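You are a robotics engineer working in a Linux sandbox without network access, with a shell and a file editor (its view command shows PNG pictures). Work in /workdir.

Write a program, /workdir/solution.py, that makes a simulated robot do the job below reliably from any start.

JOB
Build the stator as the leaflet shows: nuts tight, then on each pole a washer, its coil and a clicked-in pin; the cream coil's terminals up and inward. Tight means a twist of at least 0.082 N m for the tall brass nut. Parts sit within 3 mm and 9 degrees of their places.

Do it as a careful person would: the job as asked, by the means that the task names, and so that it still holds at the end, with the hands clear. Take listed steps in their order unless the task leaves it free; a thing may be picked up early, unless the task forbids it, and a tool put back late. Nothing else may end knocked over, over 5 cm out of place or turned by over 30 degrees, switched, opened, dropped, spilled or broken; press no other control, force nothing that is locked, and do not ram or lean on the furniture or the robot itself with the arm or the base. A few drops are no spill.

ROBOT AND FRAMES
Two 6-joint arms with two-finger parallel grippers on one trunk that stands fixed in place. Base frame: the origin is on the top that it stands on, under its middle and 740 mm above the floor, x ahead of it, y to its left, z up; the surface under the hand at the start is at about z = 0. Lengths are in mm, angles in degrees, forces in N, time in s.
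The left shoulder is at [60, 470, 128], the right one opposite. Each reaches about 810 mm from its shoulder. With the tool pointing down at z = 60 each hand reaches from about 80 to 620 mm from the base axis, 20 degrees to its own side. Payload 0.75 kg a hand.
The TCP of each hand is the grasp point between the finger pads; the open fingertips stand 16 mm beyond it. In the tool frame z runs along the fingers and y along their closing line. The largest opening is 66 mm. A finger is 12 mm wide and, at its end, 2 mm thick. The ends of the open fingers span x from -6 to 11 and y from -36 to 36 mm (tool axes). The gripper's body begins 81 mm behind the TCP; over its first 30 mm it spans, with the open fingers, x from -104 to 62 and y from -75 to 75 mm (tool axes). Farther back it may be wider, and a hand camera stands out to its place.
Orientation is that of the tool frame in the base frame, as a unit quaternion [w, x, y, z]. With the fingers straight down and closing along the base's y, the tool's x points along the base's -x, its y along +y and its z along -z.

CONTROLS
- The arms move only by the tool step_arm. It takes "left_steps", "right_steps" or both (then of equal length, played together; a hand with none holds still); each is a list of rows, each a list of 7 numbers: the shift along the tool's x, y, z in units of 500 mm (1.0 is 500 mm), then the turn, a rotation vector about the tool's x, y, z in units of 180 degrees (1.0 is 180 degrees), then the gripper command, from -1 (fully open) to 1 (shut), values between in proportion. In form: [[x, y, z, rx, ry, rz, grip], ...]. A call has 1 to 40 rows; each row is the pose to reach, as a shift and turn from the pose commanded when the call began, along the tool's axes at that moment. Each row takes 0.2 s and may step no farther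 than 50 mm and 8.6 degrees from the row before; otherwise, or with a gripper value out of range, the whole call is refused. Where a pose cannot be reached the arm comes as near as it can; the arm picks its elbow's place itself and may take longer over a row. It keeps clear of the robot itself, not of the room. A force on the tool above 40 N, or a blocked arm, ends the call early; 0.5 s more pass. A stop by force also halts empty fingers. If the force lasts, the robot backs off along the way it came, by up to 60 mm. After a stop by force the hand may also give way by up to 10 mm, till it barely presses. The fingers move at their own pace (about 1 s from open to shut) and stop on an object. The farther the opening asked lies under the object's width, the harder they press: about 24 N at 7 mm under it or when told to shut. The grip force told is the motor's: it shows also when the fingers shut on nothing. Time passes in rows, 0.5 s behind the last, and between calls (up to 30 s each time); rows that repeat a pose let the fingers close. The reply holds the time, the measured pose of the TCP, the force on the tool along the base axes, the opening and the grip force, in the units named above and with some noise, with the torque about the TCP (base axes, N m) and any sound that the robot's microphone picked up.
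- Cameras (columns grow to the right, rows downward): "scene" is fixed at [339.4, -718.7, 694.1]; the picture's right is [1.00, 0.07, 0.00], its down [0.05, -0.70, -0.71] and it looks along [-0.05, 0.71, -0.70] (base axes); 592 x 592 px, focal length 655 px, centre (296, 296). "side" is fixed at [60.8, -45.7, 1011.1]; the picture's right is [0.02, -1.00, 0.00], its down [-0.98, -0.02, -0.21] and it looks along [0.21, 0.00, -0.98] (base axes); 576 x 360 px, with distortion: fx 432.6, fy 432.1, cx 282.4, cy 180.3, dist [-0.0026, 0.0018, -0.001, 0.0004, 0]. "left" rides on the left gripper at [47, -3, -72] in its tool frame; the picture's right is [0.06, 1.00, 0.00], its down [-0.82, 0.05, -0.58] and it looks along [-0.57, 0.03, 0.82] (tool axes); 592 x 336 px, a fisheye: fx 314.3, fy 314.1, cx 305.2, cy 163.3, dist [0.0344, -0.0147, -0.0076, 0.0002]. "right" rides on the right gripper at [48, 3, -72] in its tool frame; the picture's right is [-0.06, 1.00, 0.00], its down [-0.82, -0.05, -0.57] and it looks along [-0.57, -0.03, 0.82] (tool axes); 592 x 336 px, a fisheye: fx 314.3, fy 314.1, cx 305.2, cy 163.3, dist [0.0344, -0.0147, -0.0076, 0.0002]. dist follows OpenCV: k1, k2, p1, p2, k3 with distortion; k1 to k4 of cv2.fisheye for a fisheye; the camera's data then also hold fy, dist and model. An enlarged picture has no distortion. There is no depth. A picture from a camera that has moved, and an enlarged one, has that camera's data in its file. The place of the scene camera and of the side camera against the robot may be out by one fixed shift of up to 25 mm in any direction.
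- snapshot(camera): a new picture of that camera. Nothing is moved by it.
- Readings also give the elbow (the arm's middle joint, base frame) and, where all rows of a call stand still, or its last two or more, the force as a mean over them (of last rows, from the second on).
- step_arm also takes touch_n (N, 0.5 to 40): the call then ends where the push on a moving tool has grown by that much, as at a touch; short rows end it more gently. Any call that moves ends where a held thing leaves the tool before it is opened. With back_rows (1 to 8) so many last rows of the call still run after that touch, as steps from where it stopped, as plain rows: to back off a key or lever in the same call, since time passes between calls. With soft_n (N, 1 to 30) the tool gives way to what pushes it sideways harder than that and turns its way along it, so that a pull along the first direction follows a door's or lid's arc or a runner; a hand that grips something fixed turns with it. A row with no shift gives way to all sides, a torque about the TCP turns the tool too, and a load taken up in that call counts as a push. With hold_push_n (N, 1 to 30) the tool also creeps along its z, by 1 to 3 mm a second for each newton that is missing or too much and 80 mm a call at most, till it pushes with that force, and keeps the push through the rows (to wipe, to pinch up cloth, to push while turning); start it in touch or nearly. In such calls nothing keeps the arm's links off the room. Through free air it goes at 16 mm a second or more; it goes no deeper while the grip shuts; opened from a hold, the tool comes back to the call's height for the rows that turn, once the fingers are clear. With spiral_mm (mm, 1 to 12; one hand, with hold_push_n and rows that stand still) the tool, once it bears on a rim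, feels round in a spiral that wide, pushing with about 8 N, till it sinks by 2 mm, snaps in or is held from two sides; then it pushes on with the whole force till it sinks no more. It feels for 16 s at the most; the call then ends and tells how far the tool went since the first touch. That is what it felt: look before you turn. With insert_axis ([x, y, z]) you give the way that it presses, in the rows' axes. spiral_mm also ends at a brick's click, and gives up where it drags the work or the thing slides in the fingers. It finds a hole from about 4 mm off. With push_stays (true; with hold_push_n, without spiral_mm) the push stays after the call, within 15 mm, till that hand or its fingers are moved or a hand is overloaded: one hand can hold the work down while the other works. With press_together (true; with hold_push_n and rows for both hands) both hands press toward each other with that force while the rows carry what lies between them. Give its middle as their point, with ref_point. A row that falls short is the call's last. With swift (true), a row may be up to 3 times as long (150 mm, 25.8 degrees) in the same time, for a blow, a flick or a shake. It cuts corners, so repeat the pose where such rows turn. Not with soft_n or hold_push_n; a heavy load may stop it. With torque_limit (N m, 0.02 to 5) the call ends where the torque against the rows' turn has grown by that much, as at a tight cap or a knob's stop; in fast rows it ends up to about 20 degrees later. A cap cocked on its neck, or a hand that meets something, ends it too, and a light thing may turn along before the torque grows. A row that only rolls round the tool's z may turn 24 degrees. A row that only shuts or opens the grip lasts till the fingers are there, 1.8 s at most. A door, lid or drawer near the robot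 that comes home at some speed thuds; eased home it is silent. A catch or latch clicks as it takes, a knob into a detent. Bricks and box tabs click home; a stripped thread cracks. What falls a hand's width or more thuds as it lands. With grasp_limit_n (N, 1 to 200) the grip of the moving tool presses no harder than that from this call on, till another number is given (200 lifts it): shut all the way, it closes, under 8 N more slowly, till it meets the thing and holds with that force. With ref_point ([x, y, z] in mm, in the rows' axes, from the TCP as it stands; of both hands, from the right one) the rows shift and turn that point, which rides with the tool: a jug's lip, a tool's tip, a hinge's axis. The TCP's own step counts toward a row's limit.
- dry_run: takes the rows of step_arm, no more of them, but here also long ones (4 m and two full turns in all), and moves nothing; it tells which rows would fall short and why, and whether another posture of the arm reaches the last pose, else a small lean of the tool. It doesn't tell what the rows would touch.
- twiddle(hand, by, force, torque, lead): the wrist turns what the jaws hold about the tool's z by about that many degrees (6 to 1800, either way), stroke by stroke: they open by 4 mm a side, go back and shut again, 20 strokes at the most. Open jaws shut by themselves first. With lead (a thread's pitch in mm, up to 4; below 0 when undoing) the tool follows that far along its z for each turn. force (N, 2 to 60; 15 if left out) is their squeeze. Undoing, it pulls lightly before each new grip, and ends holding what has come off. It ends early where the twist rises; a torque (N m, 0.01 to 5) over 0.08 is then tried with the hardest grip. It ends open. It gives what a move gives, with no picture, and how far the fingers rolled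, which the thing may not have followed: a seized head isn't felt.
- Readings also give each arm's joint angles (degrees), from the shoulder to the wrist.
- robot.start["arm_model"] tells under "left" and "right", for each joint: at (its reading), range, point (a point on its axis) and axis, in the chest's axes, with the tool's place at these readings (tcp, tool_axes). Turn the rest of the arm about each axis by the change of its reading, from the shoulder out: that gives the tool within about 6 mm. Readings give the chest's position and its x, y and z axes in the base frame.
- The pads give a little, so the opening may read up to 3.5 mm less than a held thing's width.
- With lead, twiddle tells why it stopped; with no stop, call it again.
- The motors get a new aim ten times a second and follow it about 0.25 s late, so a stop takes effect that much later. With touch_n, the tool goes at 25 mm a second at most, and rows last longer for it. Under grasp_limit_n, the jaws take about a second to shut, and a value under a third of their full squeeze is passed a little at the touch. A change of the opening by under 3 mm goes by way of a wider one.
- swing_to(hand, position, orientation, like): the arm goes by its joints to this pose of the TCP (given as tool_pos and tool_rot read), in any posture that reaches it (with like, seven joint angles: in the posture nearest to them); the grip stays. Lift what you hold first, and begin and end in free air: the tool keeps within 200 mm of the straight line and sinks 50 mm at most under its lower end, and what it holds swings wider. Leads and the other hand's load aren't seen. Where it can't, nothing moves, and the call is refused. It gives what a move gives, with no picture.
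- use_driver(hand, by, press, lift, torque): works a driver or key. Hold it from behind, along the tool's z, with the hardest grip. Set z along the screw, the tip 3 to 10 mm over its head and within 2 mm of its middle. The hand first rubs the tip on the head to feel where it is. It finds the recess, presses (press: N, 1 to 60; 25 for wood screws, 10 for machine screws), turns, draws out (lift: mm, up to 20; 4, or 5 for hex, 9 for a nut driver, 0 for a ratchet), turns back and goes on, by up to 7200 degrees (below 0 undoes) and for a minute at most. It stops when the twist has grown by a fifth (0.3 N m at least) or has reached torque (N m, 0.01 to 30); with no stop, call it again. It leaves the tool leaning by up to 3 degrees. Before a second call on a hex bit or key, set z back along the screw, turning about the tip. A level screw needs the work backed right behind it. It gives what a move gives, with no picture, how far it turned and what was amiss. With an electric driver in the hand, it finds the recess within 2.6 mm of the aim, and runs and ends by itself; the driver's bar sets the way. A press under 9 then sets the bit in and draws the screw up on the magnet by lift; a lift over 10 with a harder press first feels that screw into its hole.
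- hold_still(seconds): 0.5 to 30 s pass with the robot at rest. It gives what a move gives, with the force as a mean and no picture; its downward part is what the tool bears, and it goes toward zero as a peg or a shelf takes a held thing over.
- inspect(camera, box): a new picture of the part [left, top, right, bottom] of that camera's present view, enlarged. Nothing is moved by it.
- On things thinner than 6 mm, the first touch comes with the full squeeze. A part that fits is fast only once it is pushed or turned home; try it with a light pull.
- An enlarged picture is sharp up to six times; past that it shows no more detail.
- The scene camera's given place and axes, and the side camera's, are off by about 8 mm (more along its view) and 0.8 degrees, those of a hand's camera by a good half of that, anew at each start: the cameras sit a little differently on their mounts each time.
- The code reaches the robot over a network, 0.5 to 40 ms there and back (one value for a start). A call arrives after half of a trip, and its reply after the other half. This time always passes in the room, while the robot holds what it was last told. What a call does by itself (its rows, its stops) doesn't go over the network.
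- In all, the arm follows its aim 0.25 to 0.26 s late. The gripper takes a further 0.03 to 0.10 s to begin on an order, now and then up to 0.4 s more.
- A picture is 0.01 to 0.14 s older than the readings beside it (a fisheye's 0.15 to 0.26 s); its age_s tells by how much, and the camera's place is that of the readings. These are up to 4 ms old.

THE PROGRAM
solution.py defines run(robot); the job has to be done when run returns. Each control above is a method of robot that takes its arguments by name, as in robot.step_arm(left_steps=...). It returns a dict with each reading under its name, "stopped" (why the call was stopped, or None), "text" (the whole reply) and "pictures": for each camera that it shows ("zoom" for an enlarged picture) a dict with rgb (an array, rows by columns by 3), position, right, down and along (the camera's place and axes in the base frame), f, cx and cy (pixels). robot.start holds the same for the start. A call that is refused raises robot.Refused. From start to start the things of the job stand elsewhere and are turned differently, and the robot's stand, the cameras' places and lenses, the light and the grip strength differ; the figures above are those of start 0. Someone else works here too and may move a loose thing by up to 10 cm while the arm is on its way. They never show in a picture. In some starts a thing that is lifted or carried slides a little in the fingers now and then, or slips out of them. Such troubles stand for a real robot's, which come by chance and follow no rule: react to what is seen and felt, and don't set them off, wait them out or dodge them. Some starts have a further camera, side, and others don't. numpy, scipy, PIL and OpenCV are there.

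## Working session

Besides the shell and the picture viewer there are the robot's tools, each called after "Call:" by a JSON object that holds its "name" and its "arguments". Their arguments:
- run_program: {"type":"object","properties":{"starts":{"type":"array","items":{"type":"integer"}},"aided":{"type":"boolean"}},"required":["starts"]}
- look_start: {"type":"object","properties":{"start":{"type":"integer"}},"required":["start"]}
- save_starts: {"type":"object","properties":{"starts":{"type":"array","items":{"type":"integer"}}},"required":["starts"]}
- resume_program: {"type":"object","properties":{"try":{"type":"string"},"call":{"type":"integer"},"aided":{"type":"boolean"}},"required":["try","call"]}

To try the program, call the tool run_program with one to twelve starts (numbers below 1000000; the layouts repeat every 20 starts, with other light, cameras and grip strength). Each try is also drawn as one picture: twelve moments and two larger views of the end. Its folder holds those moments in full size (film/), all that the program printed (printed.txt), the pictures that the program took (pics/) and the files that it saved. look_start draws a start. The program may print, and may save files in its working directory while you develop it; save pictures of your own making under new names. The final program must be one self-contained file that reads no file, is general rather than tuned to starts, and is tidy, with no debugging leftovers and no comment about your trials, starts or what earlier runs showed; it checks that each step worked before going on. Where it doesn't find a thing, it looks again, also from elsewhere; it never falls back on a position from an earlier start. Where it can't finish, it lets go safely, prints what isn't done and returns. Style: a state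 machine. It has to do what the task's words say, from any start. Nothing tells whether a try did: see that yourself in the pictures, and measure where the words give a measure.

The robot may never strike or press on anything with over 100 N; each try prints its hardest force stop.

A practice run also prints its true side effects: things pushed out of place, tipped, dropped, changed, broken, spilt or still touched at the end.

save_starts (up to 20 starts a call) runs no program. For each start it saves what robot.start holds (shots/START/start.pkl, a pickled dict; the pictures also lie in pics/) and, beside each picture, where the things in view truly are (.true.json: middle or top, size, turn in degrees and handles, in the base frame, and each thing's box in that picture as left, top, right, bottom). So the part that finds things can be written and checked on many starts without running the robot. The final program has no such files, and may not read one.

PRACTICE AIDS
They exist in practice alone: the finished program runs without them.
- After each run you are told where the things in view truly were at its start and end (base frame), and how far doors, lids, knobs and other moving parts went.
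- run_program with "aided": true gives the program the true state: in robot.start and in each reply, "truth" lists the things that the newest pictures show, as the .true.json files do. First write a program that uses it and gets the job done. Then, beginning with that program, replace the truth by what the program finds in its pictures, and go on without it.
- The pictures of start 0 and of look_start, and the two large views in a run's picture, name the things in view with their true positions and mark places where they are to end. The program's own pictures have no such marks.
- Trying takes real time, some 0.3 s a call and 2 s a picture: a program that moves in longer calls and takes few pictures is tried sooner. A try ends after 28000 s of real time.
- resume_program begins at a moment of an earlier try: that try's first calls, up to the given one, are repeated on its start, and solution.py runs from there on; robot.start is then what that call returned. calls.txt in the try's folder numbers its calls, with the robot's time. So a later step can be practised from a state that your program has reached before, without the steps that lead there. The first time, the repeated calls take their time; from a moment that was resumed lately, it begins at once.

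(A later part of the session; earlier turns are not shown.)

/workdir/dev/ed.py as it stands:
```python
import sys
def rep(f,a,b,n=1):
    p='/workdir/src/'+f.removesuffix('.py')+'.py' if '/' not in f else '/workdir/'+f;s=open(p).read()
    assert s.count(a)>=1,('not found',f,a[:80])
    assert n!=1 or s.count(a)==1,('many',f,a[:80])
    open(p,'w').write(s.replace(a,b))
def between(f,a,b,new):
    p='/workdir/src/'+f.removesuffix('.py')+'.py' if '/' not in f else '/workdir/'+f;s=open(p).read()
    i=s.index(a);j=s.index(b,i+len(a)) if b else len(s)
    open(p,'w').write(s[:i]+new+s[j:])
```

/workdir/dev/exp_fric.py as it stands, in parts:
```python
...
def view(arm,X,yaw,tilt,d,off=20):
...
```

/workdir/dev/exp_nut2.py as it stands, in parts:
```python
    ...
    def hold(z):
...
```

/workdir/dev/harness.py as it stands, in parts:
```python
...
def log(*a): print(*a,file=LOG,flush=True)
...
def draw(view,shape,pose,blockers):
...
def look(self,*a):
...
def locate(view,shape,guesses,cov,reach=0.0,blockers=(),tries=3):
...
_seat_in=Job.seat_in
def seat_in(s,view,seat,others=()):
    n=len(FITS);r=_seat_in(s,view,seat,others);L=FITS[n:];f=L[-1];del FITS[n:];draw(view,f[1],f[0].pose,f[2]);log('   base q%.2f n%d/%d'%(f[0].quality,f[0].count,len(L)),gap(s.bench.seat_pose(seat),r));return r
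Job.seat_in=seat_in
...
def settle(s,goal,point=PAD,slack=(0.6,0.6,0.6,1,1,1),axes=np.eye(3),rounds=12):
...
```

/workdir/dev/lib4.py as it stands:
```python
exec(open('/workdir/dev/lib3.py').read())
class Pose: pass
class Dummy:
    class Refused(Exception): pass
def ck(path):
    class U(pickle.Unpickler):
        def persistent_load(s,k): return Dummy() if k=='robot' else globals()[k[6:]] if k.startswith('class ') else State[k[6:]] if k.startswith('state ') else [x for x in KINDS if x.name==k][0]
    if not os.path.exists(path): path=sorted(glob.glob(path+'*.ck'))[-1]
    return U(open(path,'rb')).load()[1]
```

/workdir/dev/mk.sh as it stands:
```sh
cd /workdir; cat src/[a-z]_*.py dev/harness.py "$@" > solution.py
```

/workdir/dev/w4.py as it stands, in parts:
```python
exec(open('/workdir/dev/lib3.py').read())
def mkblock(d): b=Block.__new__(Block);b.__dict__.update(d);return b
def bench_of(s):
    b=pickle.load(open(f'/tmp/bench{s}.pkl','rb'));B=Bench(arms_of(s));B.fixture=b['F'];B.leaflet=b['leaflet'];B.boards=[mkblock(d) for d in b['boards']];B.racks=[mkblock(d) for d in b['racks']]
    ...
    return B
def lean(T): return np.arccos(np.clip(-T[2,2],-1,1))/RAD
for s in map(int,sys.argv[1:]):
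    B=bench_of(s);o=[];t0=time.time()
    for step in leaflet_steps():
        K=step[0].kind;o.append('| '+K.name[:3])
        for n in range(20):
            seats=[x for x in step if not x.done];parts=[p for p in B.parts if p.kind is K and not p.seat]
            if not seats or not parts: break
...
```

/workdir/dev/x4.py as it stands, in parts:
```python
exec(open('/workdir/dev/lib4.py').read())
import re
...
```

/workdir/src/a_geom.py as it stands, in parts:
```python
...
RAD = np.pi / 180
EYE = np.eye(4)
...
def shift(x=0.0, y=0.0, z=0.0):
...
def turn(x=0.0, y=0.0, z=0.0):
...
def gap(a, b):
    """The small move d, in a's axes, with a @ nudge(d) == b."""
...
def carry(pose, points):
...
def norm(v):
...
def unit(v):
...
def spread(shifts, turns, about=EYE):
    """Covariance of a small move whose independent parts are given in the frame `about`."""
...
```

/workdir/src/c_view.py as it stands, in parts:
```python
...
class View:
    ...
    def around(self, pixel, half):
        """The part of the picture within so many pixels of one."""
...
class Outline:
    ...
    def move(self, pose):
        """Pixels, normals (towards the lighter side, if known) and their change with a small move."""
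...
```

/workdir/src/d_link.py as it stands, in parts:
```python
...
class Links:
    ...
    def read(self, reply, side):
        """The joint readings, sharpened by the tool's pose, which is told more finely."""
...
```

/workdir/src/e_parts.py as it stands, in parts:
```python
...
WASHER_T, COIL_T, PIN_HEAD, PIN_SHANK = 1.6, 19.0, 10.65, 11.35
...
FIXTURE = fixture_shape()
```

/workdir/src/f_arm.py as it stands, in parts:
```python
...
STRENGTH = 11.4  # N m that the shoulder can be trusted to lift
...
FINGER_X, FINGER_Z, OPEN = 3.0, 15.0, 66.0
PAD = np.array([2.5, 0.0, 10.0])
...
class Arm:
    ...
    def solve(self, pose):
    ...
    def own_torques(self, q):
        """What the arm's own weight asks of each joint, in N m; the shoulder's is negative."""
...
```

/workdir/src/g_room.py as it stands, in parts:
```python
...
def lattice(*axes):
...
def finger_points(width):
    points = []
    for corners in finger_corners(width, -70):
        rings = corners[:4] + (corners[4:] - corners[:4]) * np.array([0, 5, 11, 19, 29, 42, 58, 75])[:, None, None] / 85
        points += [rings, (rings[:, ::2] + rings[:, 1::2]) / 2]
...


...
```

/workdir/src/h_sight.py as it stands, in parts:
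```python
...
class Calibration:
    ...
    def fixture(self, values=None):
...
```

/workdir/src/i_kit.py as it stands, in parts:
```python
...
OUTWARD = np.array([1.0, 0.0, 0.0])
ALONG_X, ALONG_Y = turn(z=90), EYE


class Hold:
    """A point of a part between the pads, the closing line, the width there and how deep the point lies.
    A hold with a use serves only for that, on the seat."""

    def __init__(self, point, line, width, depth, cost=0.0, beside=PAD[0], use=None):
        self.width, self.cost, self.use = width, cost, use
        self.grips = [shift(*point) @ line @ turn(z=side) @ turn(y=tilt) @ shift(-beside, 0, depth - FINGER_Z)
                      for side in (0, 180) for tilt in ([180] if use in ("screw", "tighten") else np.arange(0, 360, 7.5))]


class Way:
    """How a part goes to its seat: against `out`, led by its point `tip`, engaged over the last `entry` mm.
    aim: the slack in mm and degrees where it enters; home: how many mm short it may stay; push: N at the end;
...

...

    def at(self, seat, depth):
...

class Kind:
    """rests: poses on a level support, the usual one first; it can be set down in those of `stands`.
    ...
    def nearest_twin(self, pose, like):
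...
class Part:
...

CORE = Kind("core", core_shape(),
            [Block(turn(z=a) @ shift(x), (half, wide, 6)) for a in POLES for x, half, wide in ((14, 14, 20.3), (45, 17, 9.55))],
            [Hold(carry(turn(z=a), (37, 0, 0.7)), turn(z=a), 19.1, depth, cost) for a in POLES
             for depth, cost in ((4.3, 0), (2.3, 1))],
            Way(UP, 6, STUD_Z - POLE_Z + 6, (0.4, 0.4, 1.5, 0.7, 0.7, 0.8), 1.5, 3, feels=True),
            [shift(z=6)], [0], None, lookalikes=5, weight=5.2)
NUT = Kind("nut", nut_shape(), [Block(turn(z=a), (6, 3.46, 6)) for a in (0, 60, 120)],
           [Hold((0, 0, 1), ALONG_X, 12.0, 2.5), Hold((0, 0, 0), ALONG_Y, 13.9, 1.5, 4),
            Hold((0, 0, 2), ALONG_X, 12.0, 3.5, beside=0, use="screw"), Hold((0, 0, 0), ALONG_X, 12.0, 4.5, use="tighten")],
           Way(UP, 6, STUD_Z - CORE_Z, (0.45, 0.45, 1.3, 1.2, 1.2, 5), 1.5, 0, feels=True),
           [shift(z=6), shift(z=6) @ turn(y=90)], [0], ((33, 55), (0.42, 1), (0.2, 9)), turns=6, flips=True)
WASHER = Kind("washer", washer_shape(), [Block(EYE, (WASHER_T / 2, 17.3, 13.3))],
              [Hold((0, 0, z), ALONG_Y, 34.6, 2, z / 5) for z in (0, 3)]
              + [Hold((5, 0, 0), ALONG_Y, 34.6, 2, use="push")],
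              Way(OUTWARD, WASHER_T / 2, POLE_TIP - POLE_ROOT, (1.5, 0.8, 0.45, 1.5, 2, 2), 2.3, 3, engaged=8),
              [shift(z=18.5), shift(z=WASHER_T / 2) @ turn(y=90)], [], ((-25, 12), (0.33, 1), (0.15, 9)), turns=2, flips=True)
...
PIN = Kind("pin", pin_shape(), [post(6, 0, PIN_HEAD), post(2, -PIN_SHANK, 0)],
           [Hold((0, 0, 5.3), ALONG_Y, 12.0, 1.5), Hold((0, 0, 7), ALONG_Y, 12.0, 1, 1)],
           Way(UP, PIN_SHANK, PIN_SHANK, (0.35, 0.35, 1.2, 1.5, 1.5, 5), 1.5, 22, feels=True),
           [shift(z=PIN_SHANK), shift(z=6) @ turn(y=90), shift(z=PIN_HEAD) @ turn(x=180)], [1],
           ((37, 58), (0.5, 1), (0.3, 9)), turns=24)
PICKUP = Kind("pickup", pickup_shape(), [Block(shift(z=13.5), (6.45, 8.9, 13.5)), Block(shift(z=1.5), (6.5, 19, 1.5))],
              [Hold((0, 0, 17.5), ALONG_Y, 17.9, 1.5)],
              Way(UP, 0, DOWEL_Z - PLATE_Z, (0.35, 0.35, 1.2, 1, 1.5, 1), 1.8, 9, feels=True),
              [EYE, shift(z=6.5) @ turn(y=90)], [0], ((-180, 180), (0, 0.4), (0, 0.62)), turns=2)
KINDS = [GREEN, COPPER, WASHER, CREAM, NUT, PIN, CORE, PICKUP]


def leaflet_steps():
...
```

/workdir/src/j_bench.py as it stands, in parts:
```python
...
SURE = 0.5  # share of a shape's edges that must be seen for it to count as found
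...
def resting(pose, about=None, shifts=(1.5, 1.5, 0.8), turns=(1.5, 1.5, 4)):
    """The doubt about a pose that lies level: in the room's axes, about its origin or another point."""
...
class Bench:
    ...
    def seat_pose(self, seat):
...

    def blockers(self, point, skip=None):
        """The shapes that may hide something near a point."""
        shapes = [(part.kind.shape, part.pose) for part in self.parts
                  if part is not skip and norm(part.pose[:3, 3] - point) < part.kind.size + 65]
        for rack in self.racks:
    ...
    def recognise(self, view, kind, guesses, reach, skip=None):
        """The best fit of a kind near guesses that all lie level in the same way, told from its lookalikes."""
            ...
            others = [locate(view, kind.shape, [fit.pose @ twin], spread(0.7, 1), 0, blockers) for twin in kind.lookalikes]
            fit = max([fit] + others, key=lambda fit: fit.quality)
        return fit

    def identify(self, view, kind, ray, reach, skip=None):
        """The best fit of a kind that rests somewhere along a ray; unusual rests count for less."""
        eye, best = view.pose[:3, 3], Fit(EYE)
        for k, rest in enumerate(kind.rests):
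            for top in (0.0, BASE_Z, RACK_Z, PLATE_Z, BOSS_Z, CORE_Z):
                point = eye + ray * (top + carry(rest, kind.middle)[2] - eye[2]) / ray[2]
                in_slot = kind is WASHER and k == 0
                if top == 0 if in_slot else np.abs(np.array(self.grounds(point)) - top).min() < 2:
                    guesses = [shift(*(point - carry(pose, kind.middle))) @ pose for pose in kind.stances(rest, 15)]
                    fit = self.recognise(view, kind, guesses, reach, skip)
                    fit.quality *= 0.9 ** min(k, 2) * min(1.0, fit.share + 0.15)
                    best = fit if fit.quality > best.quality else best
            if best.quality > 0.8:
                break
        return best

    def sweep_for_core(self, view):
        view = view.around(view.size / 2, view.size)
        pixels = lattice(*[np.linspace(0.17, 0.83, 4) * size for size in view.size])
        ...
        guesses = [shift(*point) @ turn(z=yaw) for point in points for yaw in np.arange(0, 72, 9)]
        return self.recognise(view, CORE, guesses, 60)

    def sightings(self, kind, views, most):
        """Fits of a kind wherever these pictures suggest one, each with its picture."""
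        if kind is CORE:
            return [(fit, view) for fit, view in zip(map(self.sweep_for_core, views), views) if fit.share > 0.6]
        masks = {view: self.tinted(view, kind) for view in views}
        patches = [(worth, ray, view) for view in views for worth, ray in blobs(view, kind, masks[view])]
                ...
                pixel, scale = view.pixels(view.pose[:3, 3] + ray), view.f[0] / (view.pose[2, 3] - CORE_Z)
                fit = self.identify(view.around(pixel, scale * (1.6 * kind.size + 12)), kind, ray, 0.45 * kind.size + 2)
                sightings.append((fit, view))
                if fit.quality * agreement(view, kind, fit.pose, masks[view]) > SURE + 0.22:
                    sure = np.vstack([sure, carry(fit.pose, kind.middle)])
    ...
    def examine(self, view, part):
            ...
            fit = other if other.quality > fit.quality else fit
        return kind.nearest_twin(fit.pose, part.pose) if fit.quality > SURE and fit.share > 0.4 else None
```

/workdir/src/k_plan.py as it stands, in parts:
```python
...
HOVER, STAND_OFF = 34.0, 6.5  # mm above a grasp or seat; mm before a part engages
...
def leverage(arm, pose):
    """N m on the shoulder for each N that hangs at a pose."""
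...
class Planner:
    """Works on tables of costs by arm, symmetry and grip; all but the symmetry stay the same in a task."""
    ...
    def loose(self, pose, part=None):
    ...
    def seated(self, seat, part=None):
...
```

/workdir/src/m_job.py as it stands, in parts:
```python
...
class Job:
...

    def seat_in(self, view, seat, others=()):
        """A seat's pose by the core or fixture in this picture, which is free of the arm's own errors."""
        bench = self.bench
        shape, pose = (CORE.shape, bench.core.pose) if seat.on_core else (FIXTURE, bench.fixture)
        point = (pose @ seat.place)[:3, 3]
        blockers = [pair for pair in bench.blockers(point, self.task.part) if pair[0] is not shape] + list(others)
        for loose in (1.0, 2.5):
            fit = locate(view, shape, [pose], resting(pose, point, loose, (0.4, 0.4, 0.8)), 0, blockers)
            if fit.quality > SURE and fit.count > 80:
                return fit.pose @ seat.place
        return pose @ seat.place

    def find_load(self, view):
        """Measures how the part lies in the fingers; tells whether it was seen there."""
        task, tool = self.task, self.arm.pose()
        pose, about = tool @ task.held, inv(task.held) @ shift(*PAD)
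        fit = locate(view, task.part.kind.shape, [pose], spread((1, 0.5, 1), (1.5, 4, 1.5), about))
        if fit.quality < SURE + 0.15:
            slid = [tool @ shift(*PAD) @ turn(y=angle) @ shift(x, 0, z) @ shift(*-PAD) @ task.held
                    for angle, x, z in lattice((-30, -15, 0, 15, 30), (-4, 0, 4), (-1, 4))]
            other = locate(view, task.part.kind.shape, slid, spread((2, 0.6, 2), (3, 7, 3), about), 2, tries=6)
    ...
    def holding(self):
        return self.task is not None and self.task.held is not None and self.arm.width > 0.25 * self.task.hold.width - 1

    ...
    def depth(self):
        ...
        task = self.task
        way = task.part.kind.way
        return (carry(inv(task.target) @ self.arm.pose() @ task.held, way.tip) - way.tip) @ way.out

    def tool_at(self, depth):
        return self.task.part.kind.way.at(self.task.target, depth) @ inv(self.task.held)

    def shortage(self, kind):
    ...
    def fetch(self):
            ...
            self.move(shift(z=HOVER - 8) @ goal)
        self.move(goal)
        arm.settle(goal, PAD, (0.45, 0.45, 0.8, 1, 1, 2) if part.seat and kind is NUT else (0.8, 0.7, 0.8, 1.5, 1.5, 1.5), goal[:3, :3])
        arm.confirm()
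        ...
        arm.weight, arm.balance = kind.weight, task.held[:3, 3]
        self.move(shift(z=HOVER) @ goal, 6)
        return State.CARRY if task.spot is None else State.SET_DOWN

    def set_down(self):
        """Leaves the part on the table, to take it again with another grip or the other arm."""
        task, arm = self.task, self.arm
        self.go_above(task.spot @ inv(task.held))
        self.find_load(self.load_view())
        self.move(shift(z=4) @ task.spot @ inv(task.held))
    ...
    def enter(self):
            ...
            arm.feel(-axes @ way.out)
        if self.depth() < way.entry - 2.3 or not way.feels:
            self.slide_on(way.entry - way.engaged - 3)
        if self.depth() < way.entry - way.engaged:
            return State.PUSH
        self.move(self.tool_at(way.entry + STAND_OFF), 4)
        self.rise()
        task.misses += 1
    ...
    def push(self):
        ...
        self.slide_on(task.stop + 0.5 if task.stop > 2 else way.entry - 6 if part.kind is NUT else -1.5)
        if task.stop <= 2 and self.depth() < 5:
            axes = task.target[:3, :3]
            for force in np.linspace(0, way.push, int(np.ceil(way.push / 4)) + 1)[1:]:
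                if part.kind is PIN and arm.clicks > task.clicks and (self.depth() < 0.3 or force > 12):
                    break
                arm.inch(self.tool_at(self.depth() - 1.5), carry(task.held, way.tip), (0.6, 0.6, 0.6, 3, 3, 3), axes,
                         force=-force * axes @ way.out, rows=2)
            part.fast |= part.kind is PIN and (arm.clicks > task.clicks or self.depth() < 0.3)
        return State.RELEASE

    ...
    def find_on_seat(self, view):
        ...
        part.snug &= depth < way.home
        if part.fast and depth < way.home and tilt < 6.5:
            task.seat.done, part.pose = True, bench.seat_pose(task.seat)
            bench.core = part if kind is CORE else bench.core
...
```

View /tmp/m.png

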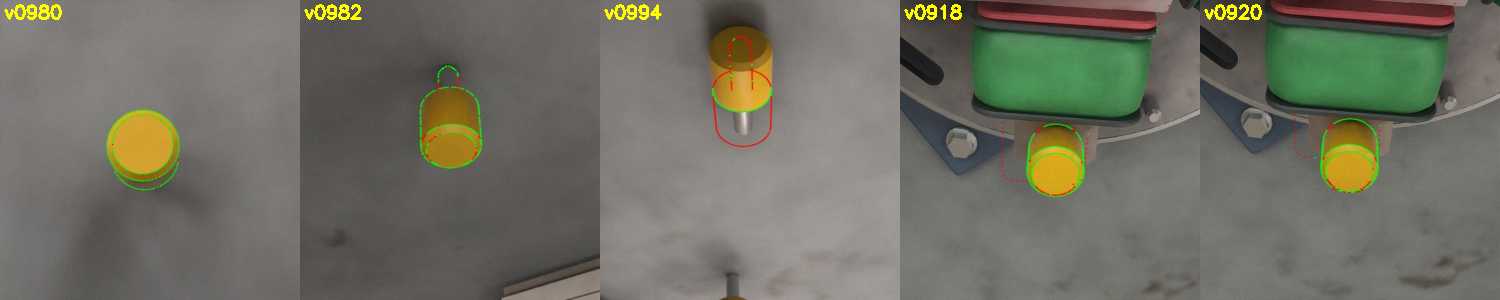

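```bash
cd /workdir; cat > /tmp/e.py <<'E'
import sys;sys.path.insert(0,'/workdir/dev')
from ed import *
between('i_kit','class Hold:','class Way:','''class Hold:
    """A point of a part between the pads, the closing line, the width there and how deep the point lies.
    It has a grip for each tilt about that line and each side of the camera. A hold with a use serves
    only for that, on the seat."""

    def __init__(self, point, line, width, depth, cost=0.0, beside=PAD[0], use=None, tilts=ANY_TILT, sides=(0, 180)):
        self.width, self.cost, self.use = width, cost, use
        self.grips = [shift(*point) @ line @ turn(z=side) @ turn(y=tilt) @ shift(-beside, 0, depth - FINGER_Z)
                      for side in sides for tilt in tilts]


''')
rep('i_kit','ALONG_X, ALONG_Y = turn(z=90), EYE\n','ALONG_X, ALONG_Y, ANY_TILT = turn(z=90), EYE, np.arange(0, 360, 7.5)\n')
rep('i_kit','''CORE = Kind("core"''','''# The heavy core is held near its middle, with each finger nested in the corner between a pole and the hub.
CORE = Kind("core"''')
rep('i_kit','''            [Hold(carry(turn(z=a), (37, 0, 0.7)), turn(z=a), 19.1, depth, cost) for a in POLES
             for depth, cost in ((4.3, 0), (2.3, 1))],
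''','''            [Hold(carry(turn(z=a), (-18.5, 0, 2.75)), turn(z=a), width, 3.25, cost, tilts=[180 - lean], sides=[0])
             for a in POLES for lean, width, cost in ((7.5, 61.3, 0.6), (15, 62, 0), (22.5, 63, 0), (30, 64.3, 0.8))],
''')
rep('i_kit','''            Hold((0, 0, 2), ALONG_X, 12.0, 3.5, beside=0, use="screw"), Hold((0, 0, 0), ALONG_X, 12.0, 4.5, use="tighten")],
''','''            Hold((0, 0, 2), ALONG_X, 12.0, 3.5, beside=0, use="screw", tilts=[180]),
            Hold((0, 0, 0), ALONG_X, 12.0, 4.5, use="tighten", tilts=[180])],
''')
rep('i_kit','Hold((5, 0, 0), ALONG_Y, 34.6, 2, use="push")','Hold((4.5, 0, 0), ALONG_Y, 34.6, 2, use="push")')
rep('i_kit','''Hold((0, 0, 7), ALONG_Y, 12.0, 1, 1)],''','''Hold((0, 0, 7), ALONG_Y, 12.0, 1, 1),
            Hold((0, 0, -7), ALONG_Y, 4.0, 1.5, 2, tilts=range(-45, 46, 15))],''')
rep('i_kit','''shift(z=PIN_HEAD) @ turn(x=180)], [1],''','''shift(z=PIN_HEAD) @ turn(x=180)], [1, 2],''')
rep('i_kit','''NUT, PIN, CORE, PICKUP]
''','''NUT, PIN, CORE, PICKUP]
RIVALS = {NUT: PIN, PIN: NUT}  # alike in colour and size
''')
rep('g_room','np.array([0, 5, 11, 19, 29, 42, 58, 75])','np.array([0, 4, 8, 13, 20, 29, 42, 58, 75])')

rep('j_bench','''            fit = max([fit] + others, key=lambda fit: fit.quality)
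        return fit
''','''            fit = max([fit] + others, key=lambda fit: fit.quality)
        return fit

    def propped(self, view, fit, skip=None):
        """A fit of the core, bettered if it rests with one side on something."""
        if fit.quality < SURE + 0.2:
            guesses = [fit.pose @ turn(z=way) @ shift(-55) @ turn(y=-tilt) @ shift(55) @ turn(z=-way)
                       for way in range(0, 360, 36) for tilt in (8, 16)]
            blockers = self.blockers(fit.pose[:3, 3], skip)
            near = locate(view, CORE.shape, guesses, spread(4, 4), 16, blockers, tries=5)
            others = [locate(view, CORE.shape, [near.pose @ twin], spread(0.7, 1), 0, blockers) for twin in CORE.lookalikes]
            fit = max([fit, near] + others, key=lambda fit: fit.quality)
        return fit

    def mistaken(self, view, kind, fit, skip=None):
        """Whether a rival kind suits the place of a doubtful fit better."""
        if kind not in RIVALS or not SURE - 0.1 < fit.quality < 0.85:
            return False
        ray = unit(carry(fit.pose, kind.middle) - view.pose[:3, 3])
        return self.identify(view, RIVALS[kind], ray, 5, skip).quality > fit.quality
''')
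rep('j_bench','''        return self.recognise(view, CORE, guesses, 60)
''','''        fit = self.recognise(view, CORE, guesses, 60)
        return self.propped(view, fit) if self.parts and not self.clutter > 50 else fit
''')
rep('j_bench','''                fit = self.identify(view.around(pixel, scale * (1.6 * kind.size + 12)), kind, ray, 0.45 * kind.size + 2)
                sightings.append((fit, view))
''','''                near = view.around(pixel, scale * (1.6 * kind.size + 12))
                fit = self.identify(near, kind, ray, 0.45 * kind.size + 2)
                if self.mistaken(near, kind, fit):
                    continue
                sightings.append((fit, view))
''')
rep('j_bench','''        return kind.nearest_twin(fit.pose, part.pose) if fit.quality > SURE and fit.share > 0.4 else None
''','''        fit = self.propped(view, fit, part) if kind is CORE else fit
        if fit.quality > SURE and fit.share > 0.4 and not self.mistaken(view, kind, fit, part):
            return kind.nearest_twin(fit.pose, part.pose)
        return None
''')
rep('j_bench','''self.propped(view, fit) if self.parts and not self.clutter > 50 else fit''','''self.propped(view, fit) if close else fit''')
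rep('j_bench','def sweep_for_core(self, view):','def sweep_for_core(self, view, close):')
rep('j_bench','''            return [(fit, view) for fit, view in zip(map(self.sweep_for_core, views), views) if fit.share > 0.6]
''','''            fits = [self.sweep_for_core(view, len(views) == 1) for view in views]
            return [(fit, view) for fit, view in zip(fits, views) if fit.share > 0.6]
''')

between('m_job','    def seat_in(','    def find_load(','''    def seat_in(self, view, seat, others=()):
        """A seat's pose by the core or fixture in this picture, which is free of the arm's own errors.
        Where the picture shows too little of them, a wider one from the same place helps."""
        bench = self.bench
        shape, pose = (CORE.shape, bench.core.pose) if seat.on_core else (FIXTURE, bench.fixture)
        point = (pose @ seat.place)[:3, 3]
        blockers = [pair for pair in bench.blockers(point, self.task.part, 120) if pair[0] is not shape] + list(others)

        def fit_in(picture, guess, doubt):
            return locate(picture, shape, [guess], resting(guess, point, doubt, (0.4, 0.4, 0.8)), 0, blockers)

        close = fit_in(view, pose, 1.0)
        if close.quality < SURE + 0.15 or close.count < 80:
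            picture = self.arm.look(point[None], 60)
            wide = max((fit_in(picture, pose, doubt) for doubt in (1.0, 2.5)), key=lambda fit: fit.quality)
            pose = wide.pose if wide.quality > SURE and wide.count > 80 else pose
            close = fit_in(view, pose, 0.4)
        return (close.pose if close.quality > SURE and close.count > 25 else pose) @ seat.place

''')
rep('j_bench','''    def blockers(self, point, skip=None):''','''    def blockers(self, point, skip=None, reach=65.0):''')
rep('j_bench','part.kind.size + 65]','part.kind.size + reach]')
rep('m_job','lattice((-30, -15, 0, 15, 30), (-4, 0, 4), (-1, 4))','lattice(range(-60, 61, 15), (-4, 0, 4), (-1, 4))')
rep('m_job','''self.arm.width > 0.25 * self.task.hold.width - 1''','''self.arm.width > 0.25 * self.task.hold.width''')
rep('m_job','''    def tool_at(self, depth):''','''    def on_way(self):
        """Whether the held part is in line with its seat, and not beside it."""
        task, way = self.task, self.task.part.kind.way
        return norm(carry(self.arm.pose() @ task.held, way.tip) - carry(way.at(task.target, self.depth()), way.tip)) < 4.5

    def started(self):
        """Whether the held part is far enough on its way to stay there."""
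        way = self.task.part.kind.way
        return self.task.target is not None and self.depth() < way.entry - way.engaged and self.on_way()

    def tool_at(self, depth):''')
rep('m_job','''        self.move(goal)
        arm.settle(goal''','''        if arm.opening < task.hold.width + 6:
            self.move(shift(z=9) @ goal)
            arm.settle(shift(z=9) @ goal, PAD, (1, 1, 2, 2, 2, 2))
        self.move(goal)
        arm.settle(goal''')
rep('m_job','''        self.move(shift(z=HOVER) @ goal, 6)
''','''        self.move(shift(z=HOVER) @ goal, 6)
        if kind.weight and self.holding():
            taken = task.held
            if not self.find_load(self.load_view()) or norm(gap(taken, task.held)[3:]) > 8:
                self.move(shift(z=1) @ goal, 6)
                self.let_go()
                return State.PLAN
''')
rep('m_job','''        if self.depth() < way.entry - 2.3 or not way.feels:
            self.slide_on(way.entry - way.engaged - 3)
        if self.depth() < way.entry - way.engaged:
            return State.PUSH
        self.move(self.tool_at(way.entry + STAND_OFF), 4)
''','''        if self.on_way() and (self.depth() < way.entry - 2.3 or not way.feels):
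            self.slide_on(way.entry - way.engaged - 3)
        if self.started():
            return State.PUSH
        self.move(shift(*(axes @ way.out) * (way.entry + STAND_OFF - self.depth())) @ arm.pose(), 4)
''')
rep('m_job','''        if task.stop <= 2 and self.depth() < 5:''','''        if task.stop <= 2 and (self.depth() < 5 or part.kind is PIN):''')
rep('m_job','''(arm.clicks > task.clicks or self.depth() < 0.3)
''','''arm.clicks > task.clicks
''')
rep('m_job','''        if part.fast and depth < way.home and tilt < 6.5:
''','''        part.fast |= kind is PIN and depth < 0.8 and task.seat.tries > 3
        if part.fast and depth < way.home + 0.3 * max(task.seat.tries - 2, 0) * (kind is WASHER) and tilt < 6.5:
''')
rep('m_job','''            way = task.part.kind.way
            if task.target is not None and self.depth() < way.entry - way.engaged:
                off = gap(self.tool_at(self.depth()), arm.pose())
                if norm(off[:3]) < 6:
                    return State.RELEASE
''','''            if self.started():
                return State.RELEASE
''')
rep('dev/harness.py',"L=FITS[n:];f=L[-1];del FITS[n:];draw(view,f[1],f[0].pose,f[2]);log('   base q%.2f n%d/%d'%(f[0].quality,f[0].count,len(L)),","L=FITS[n:];f=L[-1];del FITS[n:];draw(view,f[1],f[0].pose,f[2]);log('   base q%.2f n%d/%d'%(f[0].quality,f[0].count,len(L)),*['(%.2f/%d)'%(x[0].quality,x[0].count) for x in L[:-1]],")
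E
python3 /tmp/e.py; cat > dev/w5.py <<'E'
src=open('/workdir/dev/w4.py').read()
exec(open('/workdir/dev/lib4.py').read())
ONLY=os.environ.get('ONLY')
def lean(T): return np.arccos(np.clip(-T[2,2],-1,1))/RAD
exec(src[src.index('def mkblock'):src.index('def lean')])
def bench(s):
    f=sorted(glob.glob(f'runs/029_start{s}/c*_fetch.ck'))
    if not f: return bench_of(s)
    j=ck(f[0])
    for p in j.bench.parts: p.__dict__.update({k:v for k,v in Part(p.kind,p.pose).__dict__.items() if k not in p.__dict__})
    return j.bench
exec(src[src.index('for s in map'):].replace('bench_of(s)','bench(s)').replace("K=step[0].kind;","K=step[0].kind\n        if ONLY and K.name[:3] not in ONLY: continue\n        "))
E
ls /tmp/bench*.pkl; ONLY=cor python3 dev/w5.py 0 1 2 3 4 5 6 7 8 9 10 11 12 13 14 15 16 17 18 19 2>&1 | tail -22
```

```text
/tmp/bench0.pkl
/tmp/bench1.pkl
/tmp/bench2.pkl
/tmp/bench3.pkl
/tmp/bench4.pkl
/tmp/bench5.pkl
/tmp/bench6.pkl
/tmp/bench7.pkl
/tmp/bench8.pkl
/tmp/bench9.pkl
0 1s | cor L15>stage(130,89)9 R23:4
1 1s | cor L16>stage(150,7)7 R15:2
2 0s | cor L23:6
3 1s | cor L15>stage(150,107)12 R30:7
4 1s | cor L15>stage(150,46)6 R15:2
5 0s | cor L15:2
6 0s | cor L15:2
7 1s | cor L15>stage(110,98)11 R30:6
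8 0s | cor L23:5
9 0s | cor L15:2
10 0s | cor L15:2
11 0s | cor L31:6
12 0s | cor L22:3
13 0s | cor L15:2
14 1s | cor L22>stage(110,-102)11 R15:1
15 0s | cor L15:2
16 1s | cor L15>stage(150,40)6 R15:2
17 1s | cor L15>stage(130,-52)7 R15:2
18 0s | cor L15:2
19 1s | cor L29:9
```

```bash
cd /workdir; cat > /tmp/t.py <<'E'
import sys;sys.argv=sys.argv[:1]
exec(open('/workdir/dev/w5.py').read())
for s in (0,2,3,7,8,11,19,12):
    B=bench(s);P=Planner(B,CORE);part=[p for p in B.parts if p.kind is CORE][0];seat=leaflet_steps()[0][0]
    a=P.loose(part.pose,part)[:,0];b=P.seated(seat)[:,0];o=[]
    for side in (0,1):
        k=b[side].argmin();arm=B.arms[side];T=B.seat_pose(seat)@CORE.grips[k];q,sp=arm.solve(np.array([T,shift(z=60)@T]))
        pw=STRENGTH+arm.own_torques(q[0])[1]-5.2*leverage(arm,B.seat_pose(seat))
        o.append('%s seat %.1f lean%.0f take %.1f pw %.2f spare %.0f'%(arm.side[0],b[side,k],lean(T),a[side,k],pw,sp.min()))
    print(s,B.fixture[:2,3].round(),*o,sep=' | ')
E
python3 /tmp/t.py
```

```text
0 | [347. -50.] | r seat 0.7 lean8 take inf pw 1.05 spare 100 | l seat 7.1 lean30 take 2.2 pw 0.02 spare 92
2 | [307. -44.] | r seat 0.6 lean8 take inf pw 1.49 spare 114 | l seat 2.9 lean30 take 3.3 pw 0.55 spare 110
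3 | [346. -52.] | r seat 0.7 lean8 take inf pw 1.12 spare 102 | l seat inf lean8 take 4.1 pw -1.56 spare -41
7 | [ 294. -102.] | r seat 0.5 lean8 take inf pw 2.79 spare 165 | l seat inf lean8 take 1.8 pw -1.71 spare -59
8 | [320. -20.] | r seat 0.8 lean8 take inf pw 0.77 spare 88 | l seat 2.0 lean23 take inf pw 0.63 spare 104
11 | [298. -52.] | r seat 0.6 lean8 take inf pw 1.69 spare 124 | l seat 3.6 lean30 take 1.9 pw 0.42 spare 106
19 | [351. -47.] | r seat 0.7 lean8 take inf pw 0.97 spare 96 | l seat 6.8 lean30 take 1.8 pw 0.04 spare 93
12 | [348.  -2.] | r seat 1.6 lean23 take inf pw 0.79 spare 111 | l seat 1.7 lean23 take 1.2 pw 0.70 spare 108
```

```bash
cd /workdir; ls; wc -l src/*.py; ls runs | tail -20; cat dev/mk.sh; cat dev/opt.py | head -30
```

```text
dev
pics
runs
shots
solution.py
src
src_old
start0
    80 src/a_geom.py
   127 src/b_shape.py
   229 src/c_view.py
    84 src/d_link.py
   120 src/e_parts.py
   224 src/f_arm.py
   174 src/g_room.py
    82 src/h_sight.py
   141 src/i_kit.py
   293 src/j_bench.py
   199 src/k_plan.py
   538 src/m_job.py
  2291 total
026_start0
026_start2
026_start5
026_start8
027_start2
028_start2
029_start10
029_start11
029_start12
029_start13
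029_start14
029_start15
029_start16
029_start17
029_start18
029_start19
029_start2
029_start5
030_start13
031_start13
cd /workdir; cat src/[a-z]_*.py dev/harness.py "$@" > solution.py
def run(robot):
    robot=SPY[0]=Spy(robot)
    robot.n,job,state=restore(robot,'/workdir/runs/029_start13/c0058_fetch.ck');JOB[0]=job
    t=job.task;part=t.part;arm=t.arm;job.call_up(arm)
    a=heading((t.grip)[:,3]);log('pole',a)
    cases=[('E',0,7,18.5),('E',-15,7,18.5),('E',15,7,18.5),('E',-30,6,18.5),('E',30,6,18.5),('E',0,4.5,18.5),('A',0,7,23.2)]
    for name,tilt,d,x0 in cases:
        if name=='E': G=[turn(z=a+s)@shift(x0,0,6-d/2)@turn(y=180+tilt)@turn(z=180)@shift(-3+0.04*d,0,d/2-FINGER_Z) for s in (36,-36)]
        else: G=[turn(z=a+s)@shift(x0,0,6-d/2)@turn(z=u)@turn(y=180+tilt)@shift(-3,0,d/2-FINGER_Z) for s in (36,-36,108,-108) for u in (90,-90)]
        G=np.array(G);c=arm_cost(arm,part.pose@G,job.bench.blocks(part),2);log(name,tilt,d,c)
        if c.min()==np.inf: continue
        t.grip=G[c.argmin()];t.held=None;arm.opening=OPEN
        job.go_above(part.pose@t.grip)
        pose=job.bench.examine(arm.look(carry(part.pose,CORE.corners),20),part)
        if pose is None: break
        part.pose=pose;goal=pose@t.grip
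        if name=='A': arm.fingers(30)
        job.move(shift(z=HOVER-8)@goal);job.move(shift(z=d+2)@goal);arm.settle(shift(z=d+2)@goal,PAD,(0.8,0.7,0.8,1.5,1.5,1.5),goal[:3,:3])
        job.move(goal);arm.settle(goal,PAD,(0.8,0.7,0.8,1.5,1.5,1.5),goal[:3,:3]);arm.relax()
        off=gap(goal,arm.pose())*[1,0,1,0,1,0];arm.fingers(0);t.held=inv(t.grip@nudge(off));log('  width',arm.width,off)
        arm.weight,arm.balance=CORE.weight,t.held[:3,3]
        job.move(shift(z=HOVER)@goal,6);job.find_load(job.load_view())
        for k in range(2):
            job.move(shift(z=HOVER+60)@goal,30);job.move(shift(z=HOVER)@goal,30)
        job.find_load(job.load_view());log('  tilt',gap(part.pose,arm.pose()@t.held))
        job.move(shift(z=3)@part.pose@inv(t.held));arm.inch(shift(z=-1)@part.pose@inv(t.held),PAD,(3,3,.5,2,2,2),rows=2)
        arm.weight=0;arm.relax();arm.fingers(OPEN if name=='E' else 30);t.held=None;job.rise()
```

```bash
cd /workdir; cat src/k_plan.py
```

```text
# ---------------------------------------------------------------------------------------------
# Choosing part, arm and grip. A cost of about 1 is comfortable, and inf cannot be done.
# ---------------------------------------------------------------------------------------------

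HOVER, STAND_OFF = 34.0, 6.5  # mm above a grasp or seat; mm before a part engages
PICK_MARGIN, RELEASE_MARGIN = 10.0, 5.0  # mm by which the fingers open wider than a part
SET_DOWN_COST = 3.0
SAME_POSTURE = np.array([6, 12, 12, 12, 12, 20])  # degrees; one that was tried in vain costs more
FINGER_POINTS = finger_points(0.0)
FINGER_SIDES = np.repeat([0.5, -0.5], len(FINGER_POINTS) // 2)[:, None] * [0, 1, 0]


def lack(value, wanted, scale):
    return (np.maximum(wanted - value, 0) / scale) ** 2


def arm_cost(arm, tools, blocks, burden):
    """The cost of working with the tool at each of these poses, coming from above;
    burden: the N m that a load puts on the shoulder."""
    cost = np.full(len(tools), np.inf)
    lean = np.arccos(np.clip(-tools[:, 2, 2], -1, 1)) / RAD
    rows = np.flatnonzero((lean < 62) & (np.abs(tools[:, 2, 1]) < 0.42))
    q, spare = arm.solve(np.array([tools[rows], shift(z=HOVER) @ tools[rows]]))
    spare, slack, wrist = spare.min(0), arm.links.slack(q).min(0), q[..., 4].min(0)
    power = STRENGTH + arm.own_torques(q[0])[:, 1] - burden
    ok = (spare > 2) & (slack > 5) & (wrist > 14) & (power > 0) & (np.abs(q[0] - q[1]).max(-1) < 40)
    if ok.any():
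        rows, room = rows[ok], body_room(arm, q[0, ok], blocks)
        reach = norm(tools[rows, :3, 3] - arm.links.shoulder)
        again = sum(np.abs((q[0, ok] - other) / SAME_POSTURE).max(1) < 1 for other in arm.tried)
        cost[rows] = ((lean[rows] / 25) ** 2 + (reach / 650) ** 2 + lack(spare[ok], 22, 7) + lack(slack[ok], 25, 10)
                      + lack(wrist[ok], 30, 12) + lack(power[ok], 0.9, 0.4) + lack(room, 20, 8) + 1.5 * again)
        cost[rows[room < 3]] = np.inf
    return cost


def leverage(arm, pose):
    """N m on the shoulder for each N that hangs at a pose."""
    return norm((pose[:3, 3] - arm.links.shoulder)[:2]) * 1e-3


def finger_room(tools, widths, margin, blocks):
    """Room round fingers that are shut on these widths, or open by a margin more."""
    points = np.hstack([FINGER_POINTS + FINGER_SIDES * (widths + extra)[:, None, None] for extra in (0.5, margin)])
    points = placed(tools, points)
    return np.minimum(clearance(points, blocks, most=3.2), points[..., 2].min(1)) if len(tools) else np.zeros(0)


def loose_cost(arm, pose, grips, widths, blocks, margin=PICK_MARGIN, least=0.5, weight=0.0):
    """The cost of taking or leaving a part at a pose, for each grip."""
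    cost = arm_cost(arm, pose @ grips, blocks, weight * leverage(arm, pose))
    rows = np.flatnonzero(cost < np.inf)
    tight, wide = (finger_room(pose @ grips[rows], widths[rows], extra, blocks) for extra in (min(margin, 4), margin))
    cost[rows] += np.where(tight < least, np.inf, lack(wide, least + 2.5, 1.5))
    return cost


def seat_cost(arm, kind, seat, grips, widths, blocks):
    """The cost of bringing a part to its seat, for each grip; and how short the fingers must stop."""
    way = kind.way
    cost = np.maximum(arm_cost(arm, seat @ grips, blocks, kind.weight * leverage(arm, seat)),
                      loose_cost(arm, way.at(seat, way.entry + STAND_OFF), grips, widths, blocks, 1.0))
    slant = np.arccos(unit((seat @ grips @ arm.mount)[:, :3, 3] - seat[:3, 3])[:, 2]) / RAD
    cost += lack(slant, 38, 12) + lack(62, slant, 10)
    stops, room = np.full(len(grips), np.inf), np.zeros(len(grips))
    for depth in np.arange(0, min(way.entry - way.engaged, 14), 1.5):
        rows = np.flatnonzero((cost < np.inf) & (stops == np.inf))
        room[rows] = finger_room(way.at(seat, depth) @ grips[rows], widths[rows], RELEASE_MARGIN, blocks)
        stops[rows[room[rows] > 0]] = depth
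    return cost + np.where(stops > 0, 2.5 + stops / 6, lack(room, 2.5, 1.5)), stops


class Task:
    """One grasp. The part goes to its seat, or to a spot on the way; if it is on its seat, it goes home."""

    def __init__(self, arm, part, seat, grip, hold, spot=None):
        self.arm, self.part, self.seat, self.grip, self.hold, self.spot = arm, part, seat, grip, hold, spot
        self.held, self.target, self.stop, self.misses, self.clicks = None, None, 0.0, 0, arm.clicks


class Planner:
    """Works on tables of costs by arm, symmetry and grip; all but the symmetry stay the same in a task."""

    def __init__(self, bench, kind):
        self.bench, self.kind, self.arms = bench, kind, bench.arms
        self.grips = (kind.twins[:, None] @ kind.grips).reshape(-1, 4, 4)
        self.widths = np.tile([hold.width for hold in kind.holds], len(kind.twins))
        self.own = np.array([hold.cost for hold in kind.holds])
        self.carrying = self.own + [np.inf if hold.use else 0 for hold in kind.holds]
        self.stages = None

    def table(self, cost_of):
        return np.array([cost_of(arm) for arm in self.arms]).reshape(2, len(self.kind.twins), -1)

    def loose(self, pose, part=None):
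        blocks = self.bench.blocks(part)
        return self.table(lambda arm: loose_cost(arm, pose, self.grips, self.widths, blocks, weight=self.kind.weight))

    def seated(self, seat, part=None):
        pose, blocks = self.bench.seat_pose(seat), self.bench.blocks(part)
        return self.table(lambda arm: seat_cost(arm, self.kind, pose, self.grips, self.widths, blocks)[0])

    def free_spots(self, count=7):
        """Clear places on the table, first those that both arms reach best."""
        points = lattice(np.arange(110, 500, 20), self.bench.fixture[1, 3] + np.arange(-280, 281, 20), [8])
        room = np.min([block.distance(points) for block in self.bench.blocks()], 0)
        points = points[room > min(self.kind.size + 22, 74)]
        far = np.max([norm(points - arm.links.shoulder) for arm in self.arms], 0) + lack(norm(points), 170, 5)
        spots = []
        for point in points[np.argsort(far)]:
            if len(spots) < count and all(norm(point - spot) > 70 for spot in spots):
                spots.append(point)
        return [shift(*spot[:2]) for spot in spots]

    def staging(self):
        """Poses in which the part can be set down, and the cost of holding it there."""
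        if self.stages is None:
            poses = [spot @ pose for spot in self.free_spots() for rest in self.kind.stands
                     for pose in self.kind.stances(rest, 20)]
            self.stages = poses, np.array([self.loose(pose) for pose in poses])
        return self.stages

    def by_stage(self, seated):
        """For each stage, the cost of taking the part from there to its seat, by one more stage at most."""
        costs = self.staging()[1].min(2)
        onward = (costs + self.carrying + seated).min((1, 2)) + SET_DOWN_COST
        seated = np.minimum(seated, (costs + onward[:, None, None]).min(0))
        return (costs + self.carrying + seated).min((1, 2)) + SET_DOWN_COST

    def route(self, part, seat, taking, seating):
        """The cheapest task that brings a part to or towards a seat, and its cost."""
        begin = taking.min(1) + self.carrying
        cost, ending, spot = begin + seating.min(1), seating, None
        if cost.min() > 7 + 4 * part.set_downs and self.kind.stands and self.staging()[0]:
            poses, costs = self.staging()
            staged = begin + costs.min(2) + self.by_stage(seating.min(1))[:, None, None] + 4 * part.set_downs
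            if staged.min() < cost.min():
                k = staged.min((1, 2)).argmin()
                cost, ending, spot = staged[k], costs[k], poses[k]
        side, k = np.unravel_index(cost.argmin(), cost.shape)
        first, last = (self.kind.twins[costs[side, :, k].argmin()] for costs in (taking, ending))
        task = Task(self.arms[side], part, seat, last @ self.kind.grips[k], self.kind.holds[k], spot)
        return cost.min(), task, part.pose @ first @ inv(last)

    def bring(self, parts, seats):
        """Pairs loose parts with open seats. Gives the easiest pair's task, or a part that has none."""
        takings, seatings = [self.loose(part.pose, part) for part in parts], [self.seated(seat) for seat in seats]
        routes = [[self.route(part, seat, taking, seating) for seat, seating in zip(seats, seatings)]
                  for part, taking in zip(parts, takings)]
        costs = np.minimum([[route[0] for route in row] for row in routes], 1e3)
        row, column = min(zip(*linear_sum_assignment(costs)), key=lambda pair: costs[pair])
        self.dbg=costs
        if costs[row, column] == 1e3:
            return None, parts[row]
        _, task, task.part.pose = routes[row][column]
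        return task, task.part

    def finish(self, seat):
        """The task that pushes or screws home a part that is on its seat."""
        part, blocks, home = seat.part, self.bench.blocks(seat.part), self.bench.seat_pose(seat)
        home = home @ turn(z=heading((inv(home) @ part.pose)[:, 0])) if self.kind is NUT else home
        cost = self.own + self.table(lambda arm: sum(
            loose_cost(arm, pose, self.grips, self.widths, blocks, RELEASE_MARGIN + 2, least)
            for pose, least in ((part.pose, 0.0), (home, -1.2))))
        if self.kind is NUT:
            cost += [0 if hold.use == ("tighten" if part.snug else "screw") else np.inf for hold in self.kind.holds]
        side, twin, k = np.unravel_index(cost.argmin(), cost.shape)
        grip = self.kind.twins[twin] @ self.kind.grips[k]
        self.dbg=cost.min()
        return Task(self.arms[side], part, seat, grip, self.kind.holds[k]) if cost.min() < np.inf else None

    def reseat(self, task, seats):
        """Settles to which seat, and turned which way, a held part goes; tells whether any will do."""
        grips, blocks = self.kind.twins @ inv(task.held), self.bench.blocks(task.part)
        widths = np.full(len(grips), task.hold.width)
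        seats = sorted(seats, key=lambda seat: seat is not task.seat)
        costs, stops = np.swapaxes([seat_cost(task.arm, self.kind, self.bench.seat_pose(seat), grips, widths, blocks)
                                    for seat in seats], 0, 1)
        costs[0, 0] -= 5
        row, k = np.unravel_index(costs.argmin(), costs.shape)
        task.seat, task.held, task.stop = seats[row], inv(grips[k]), stops[row, k]
        return costs.min() < np.inf

    def put_aside(self, task):
        """A pose on the table in which the part can be left as it is held now; if need be, one that topples."""
        grip, width, blocks = inv(task.held), np.array([task.hold.width]), self.bench.blocks(task.part)
        hanging = turn(y=180) @ frame(task.held[:3, :3])
        hanging = shift(z=-carry(hanging, self.kind.corners)[:, 2].min()) @ hanging
        for rests in (self.kind.stands, self.kind.rests[1:], [hanging]):
            poses = np.array([turn(z=yaw) @ rest @ twin for yaw in range(0, 360, 30) for rest in rests
                              for twin in self.kind.twins])
            for spot in self.free_spots(12) if rests else ():
                cost = loose_cost(task.arm, spot, poses @ grip, np.repeat(width, len(poses)), blocks,
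                                  RELEASE_MARGIN, -2, self.kind.weight)
                if cost.min() < 12:
                    return spot @ poses[cost.argmin()]
        return None
```

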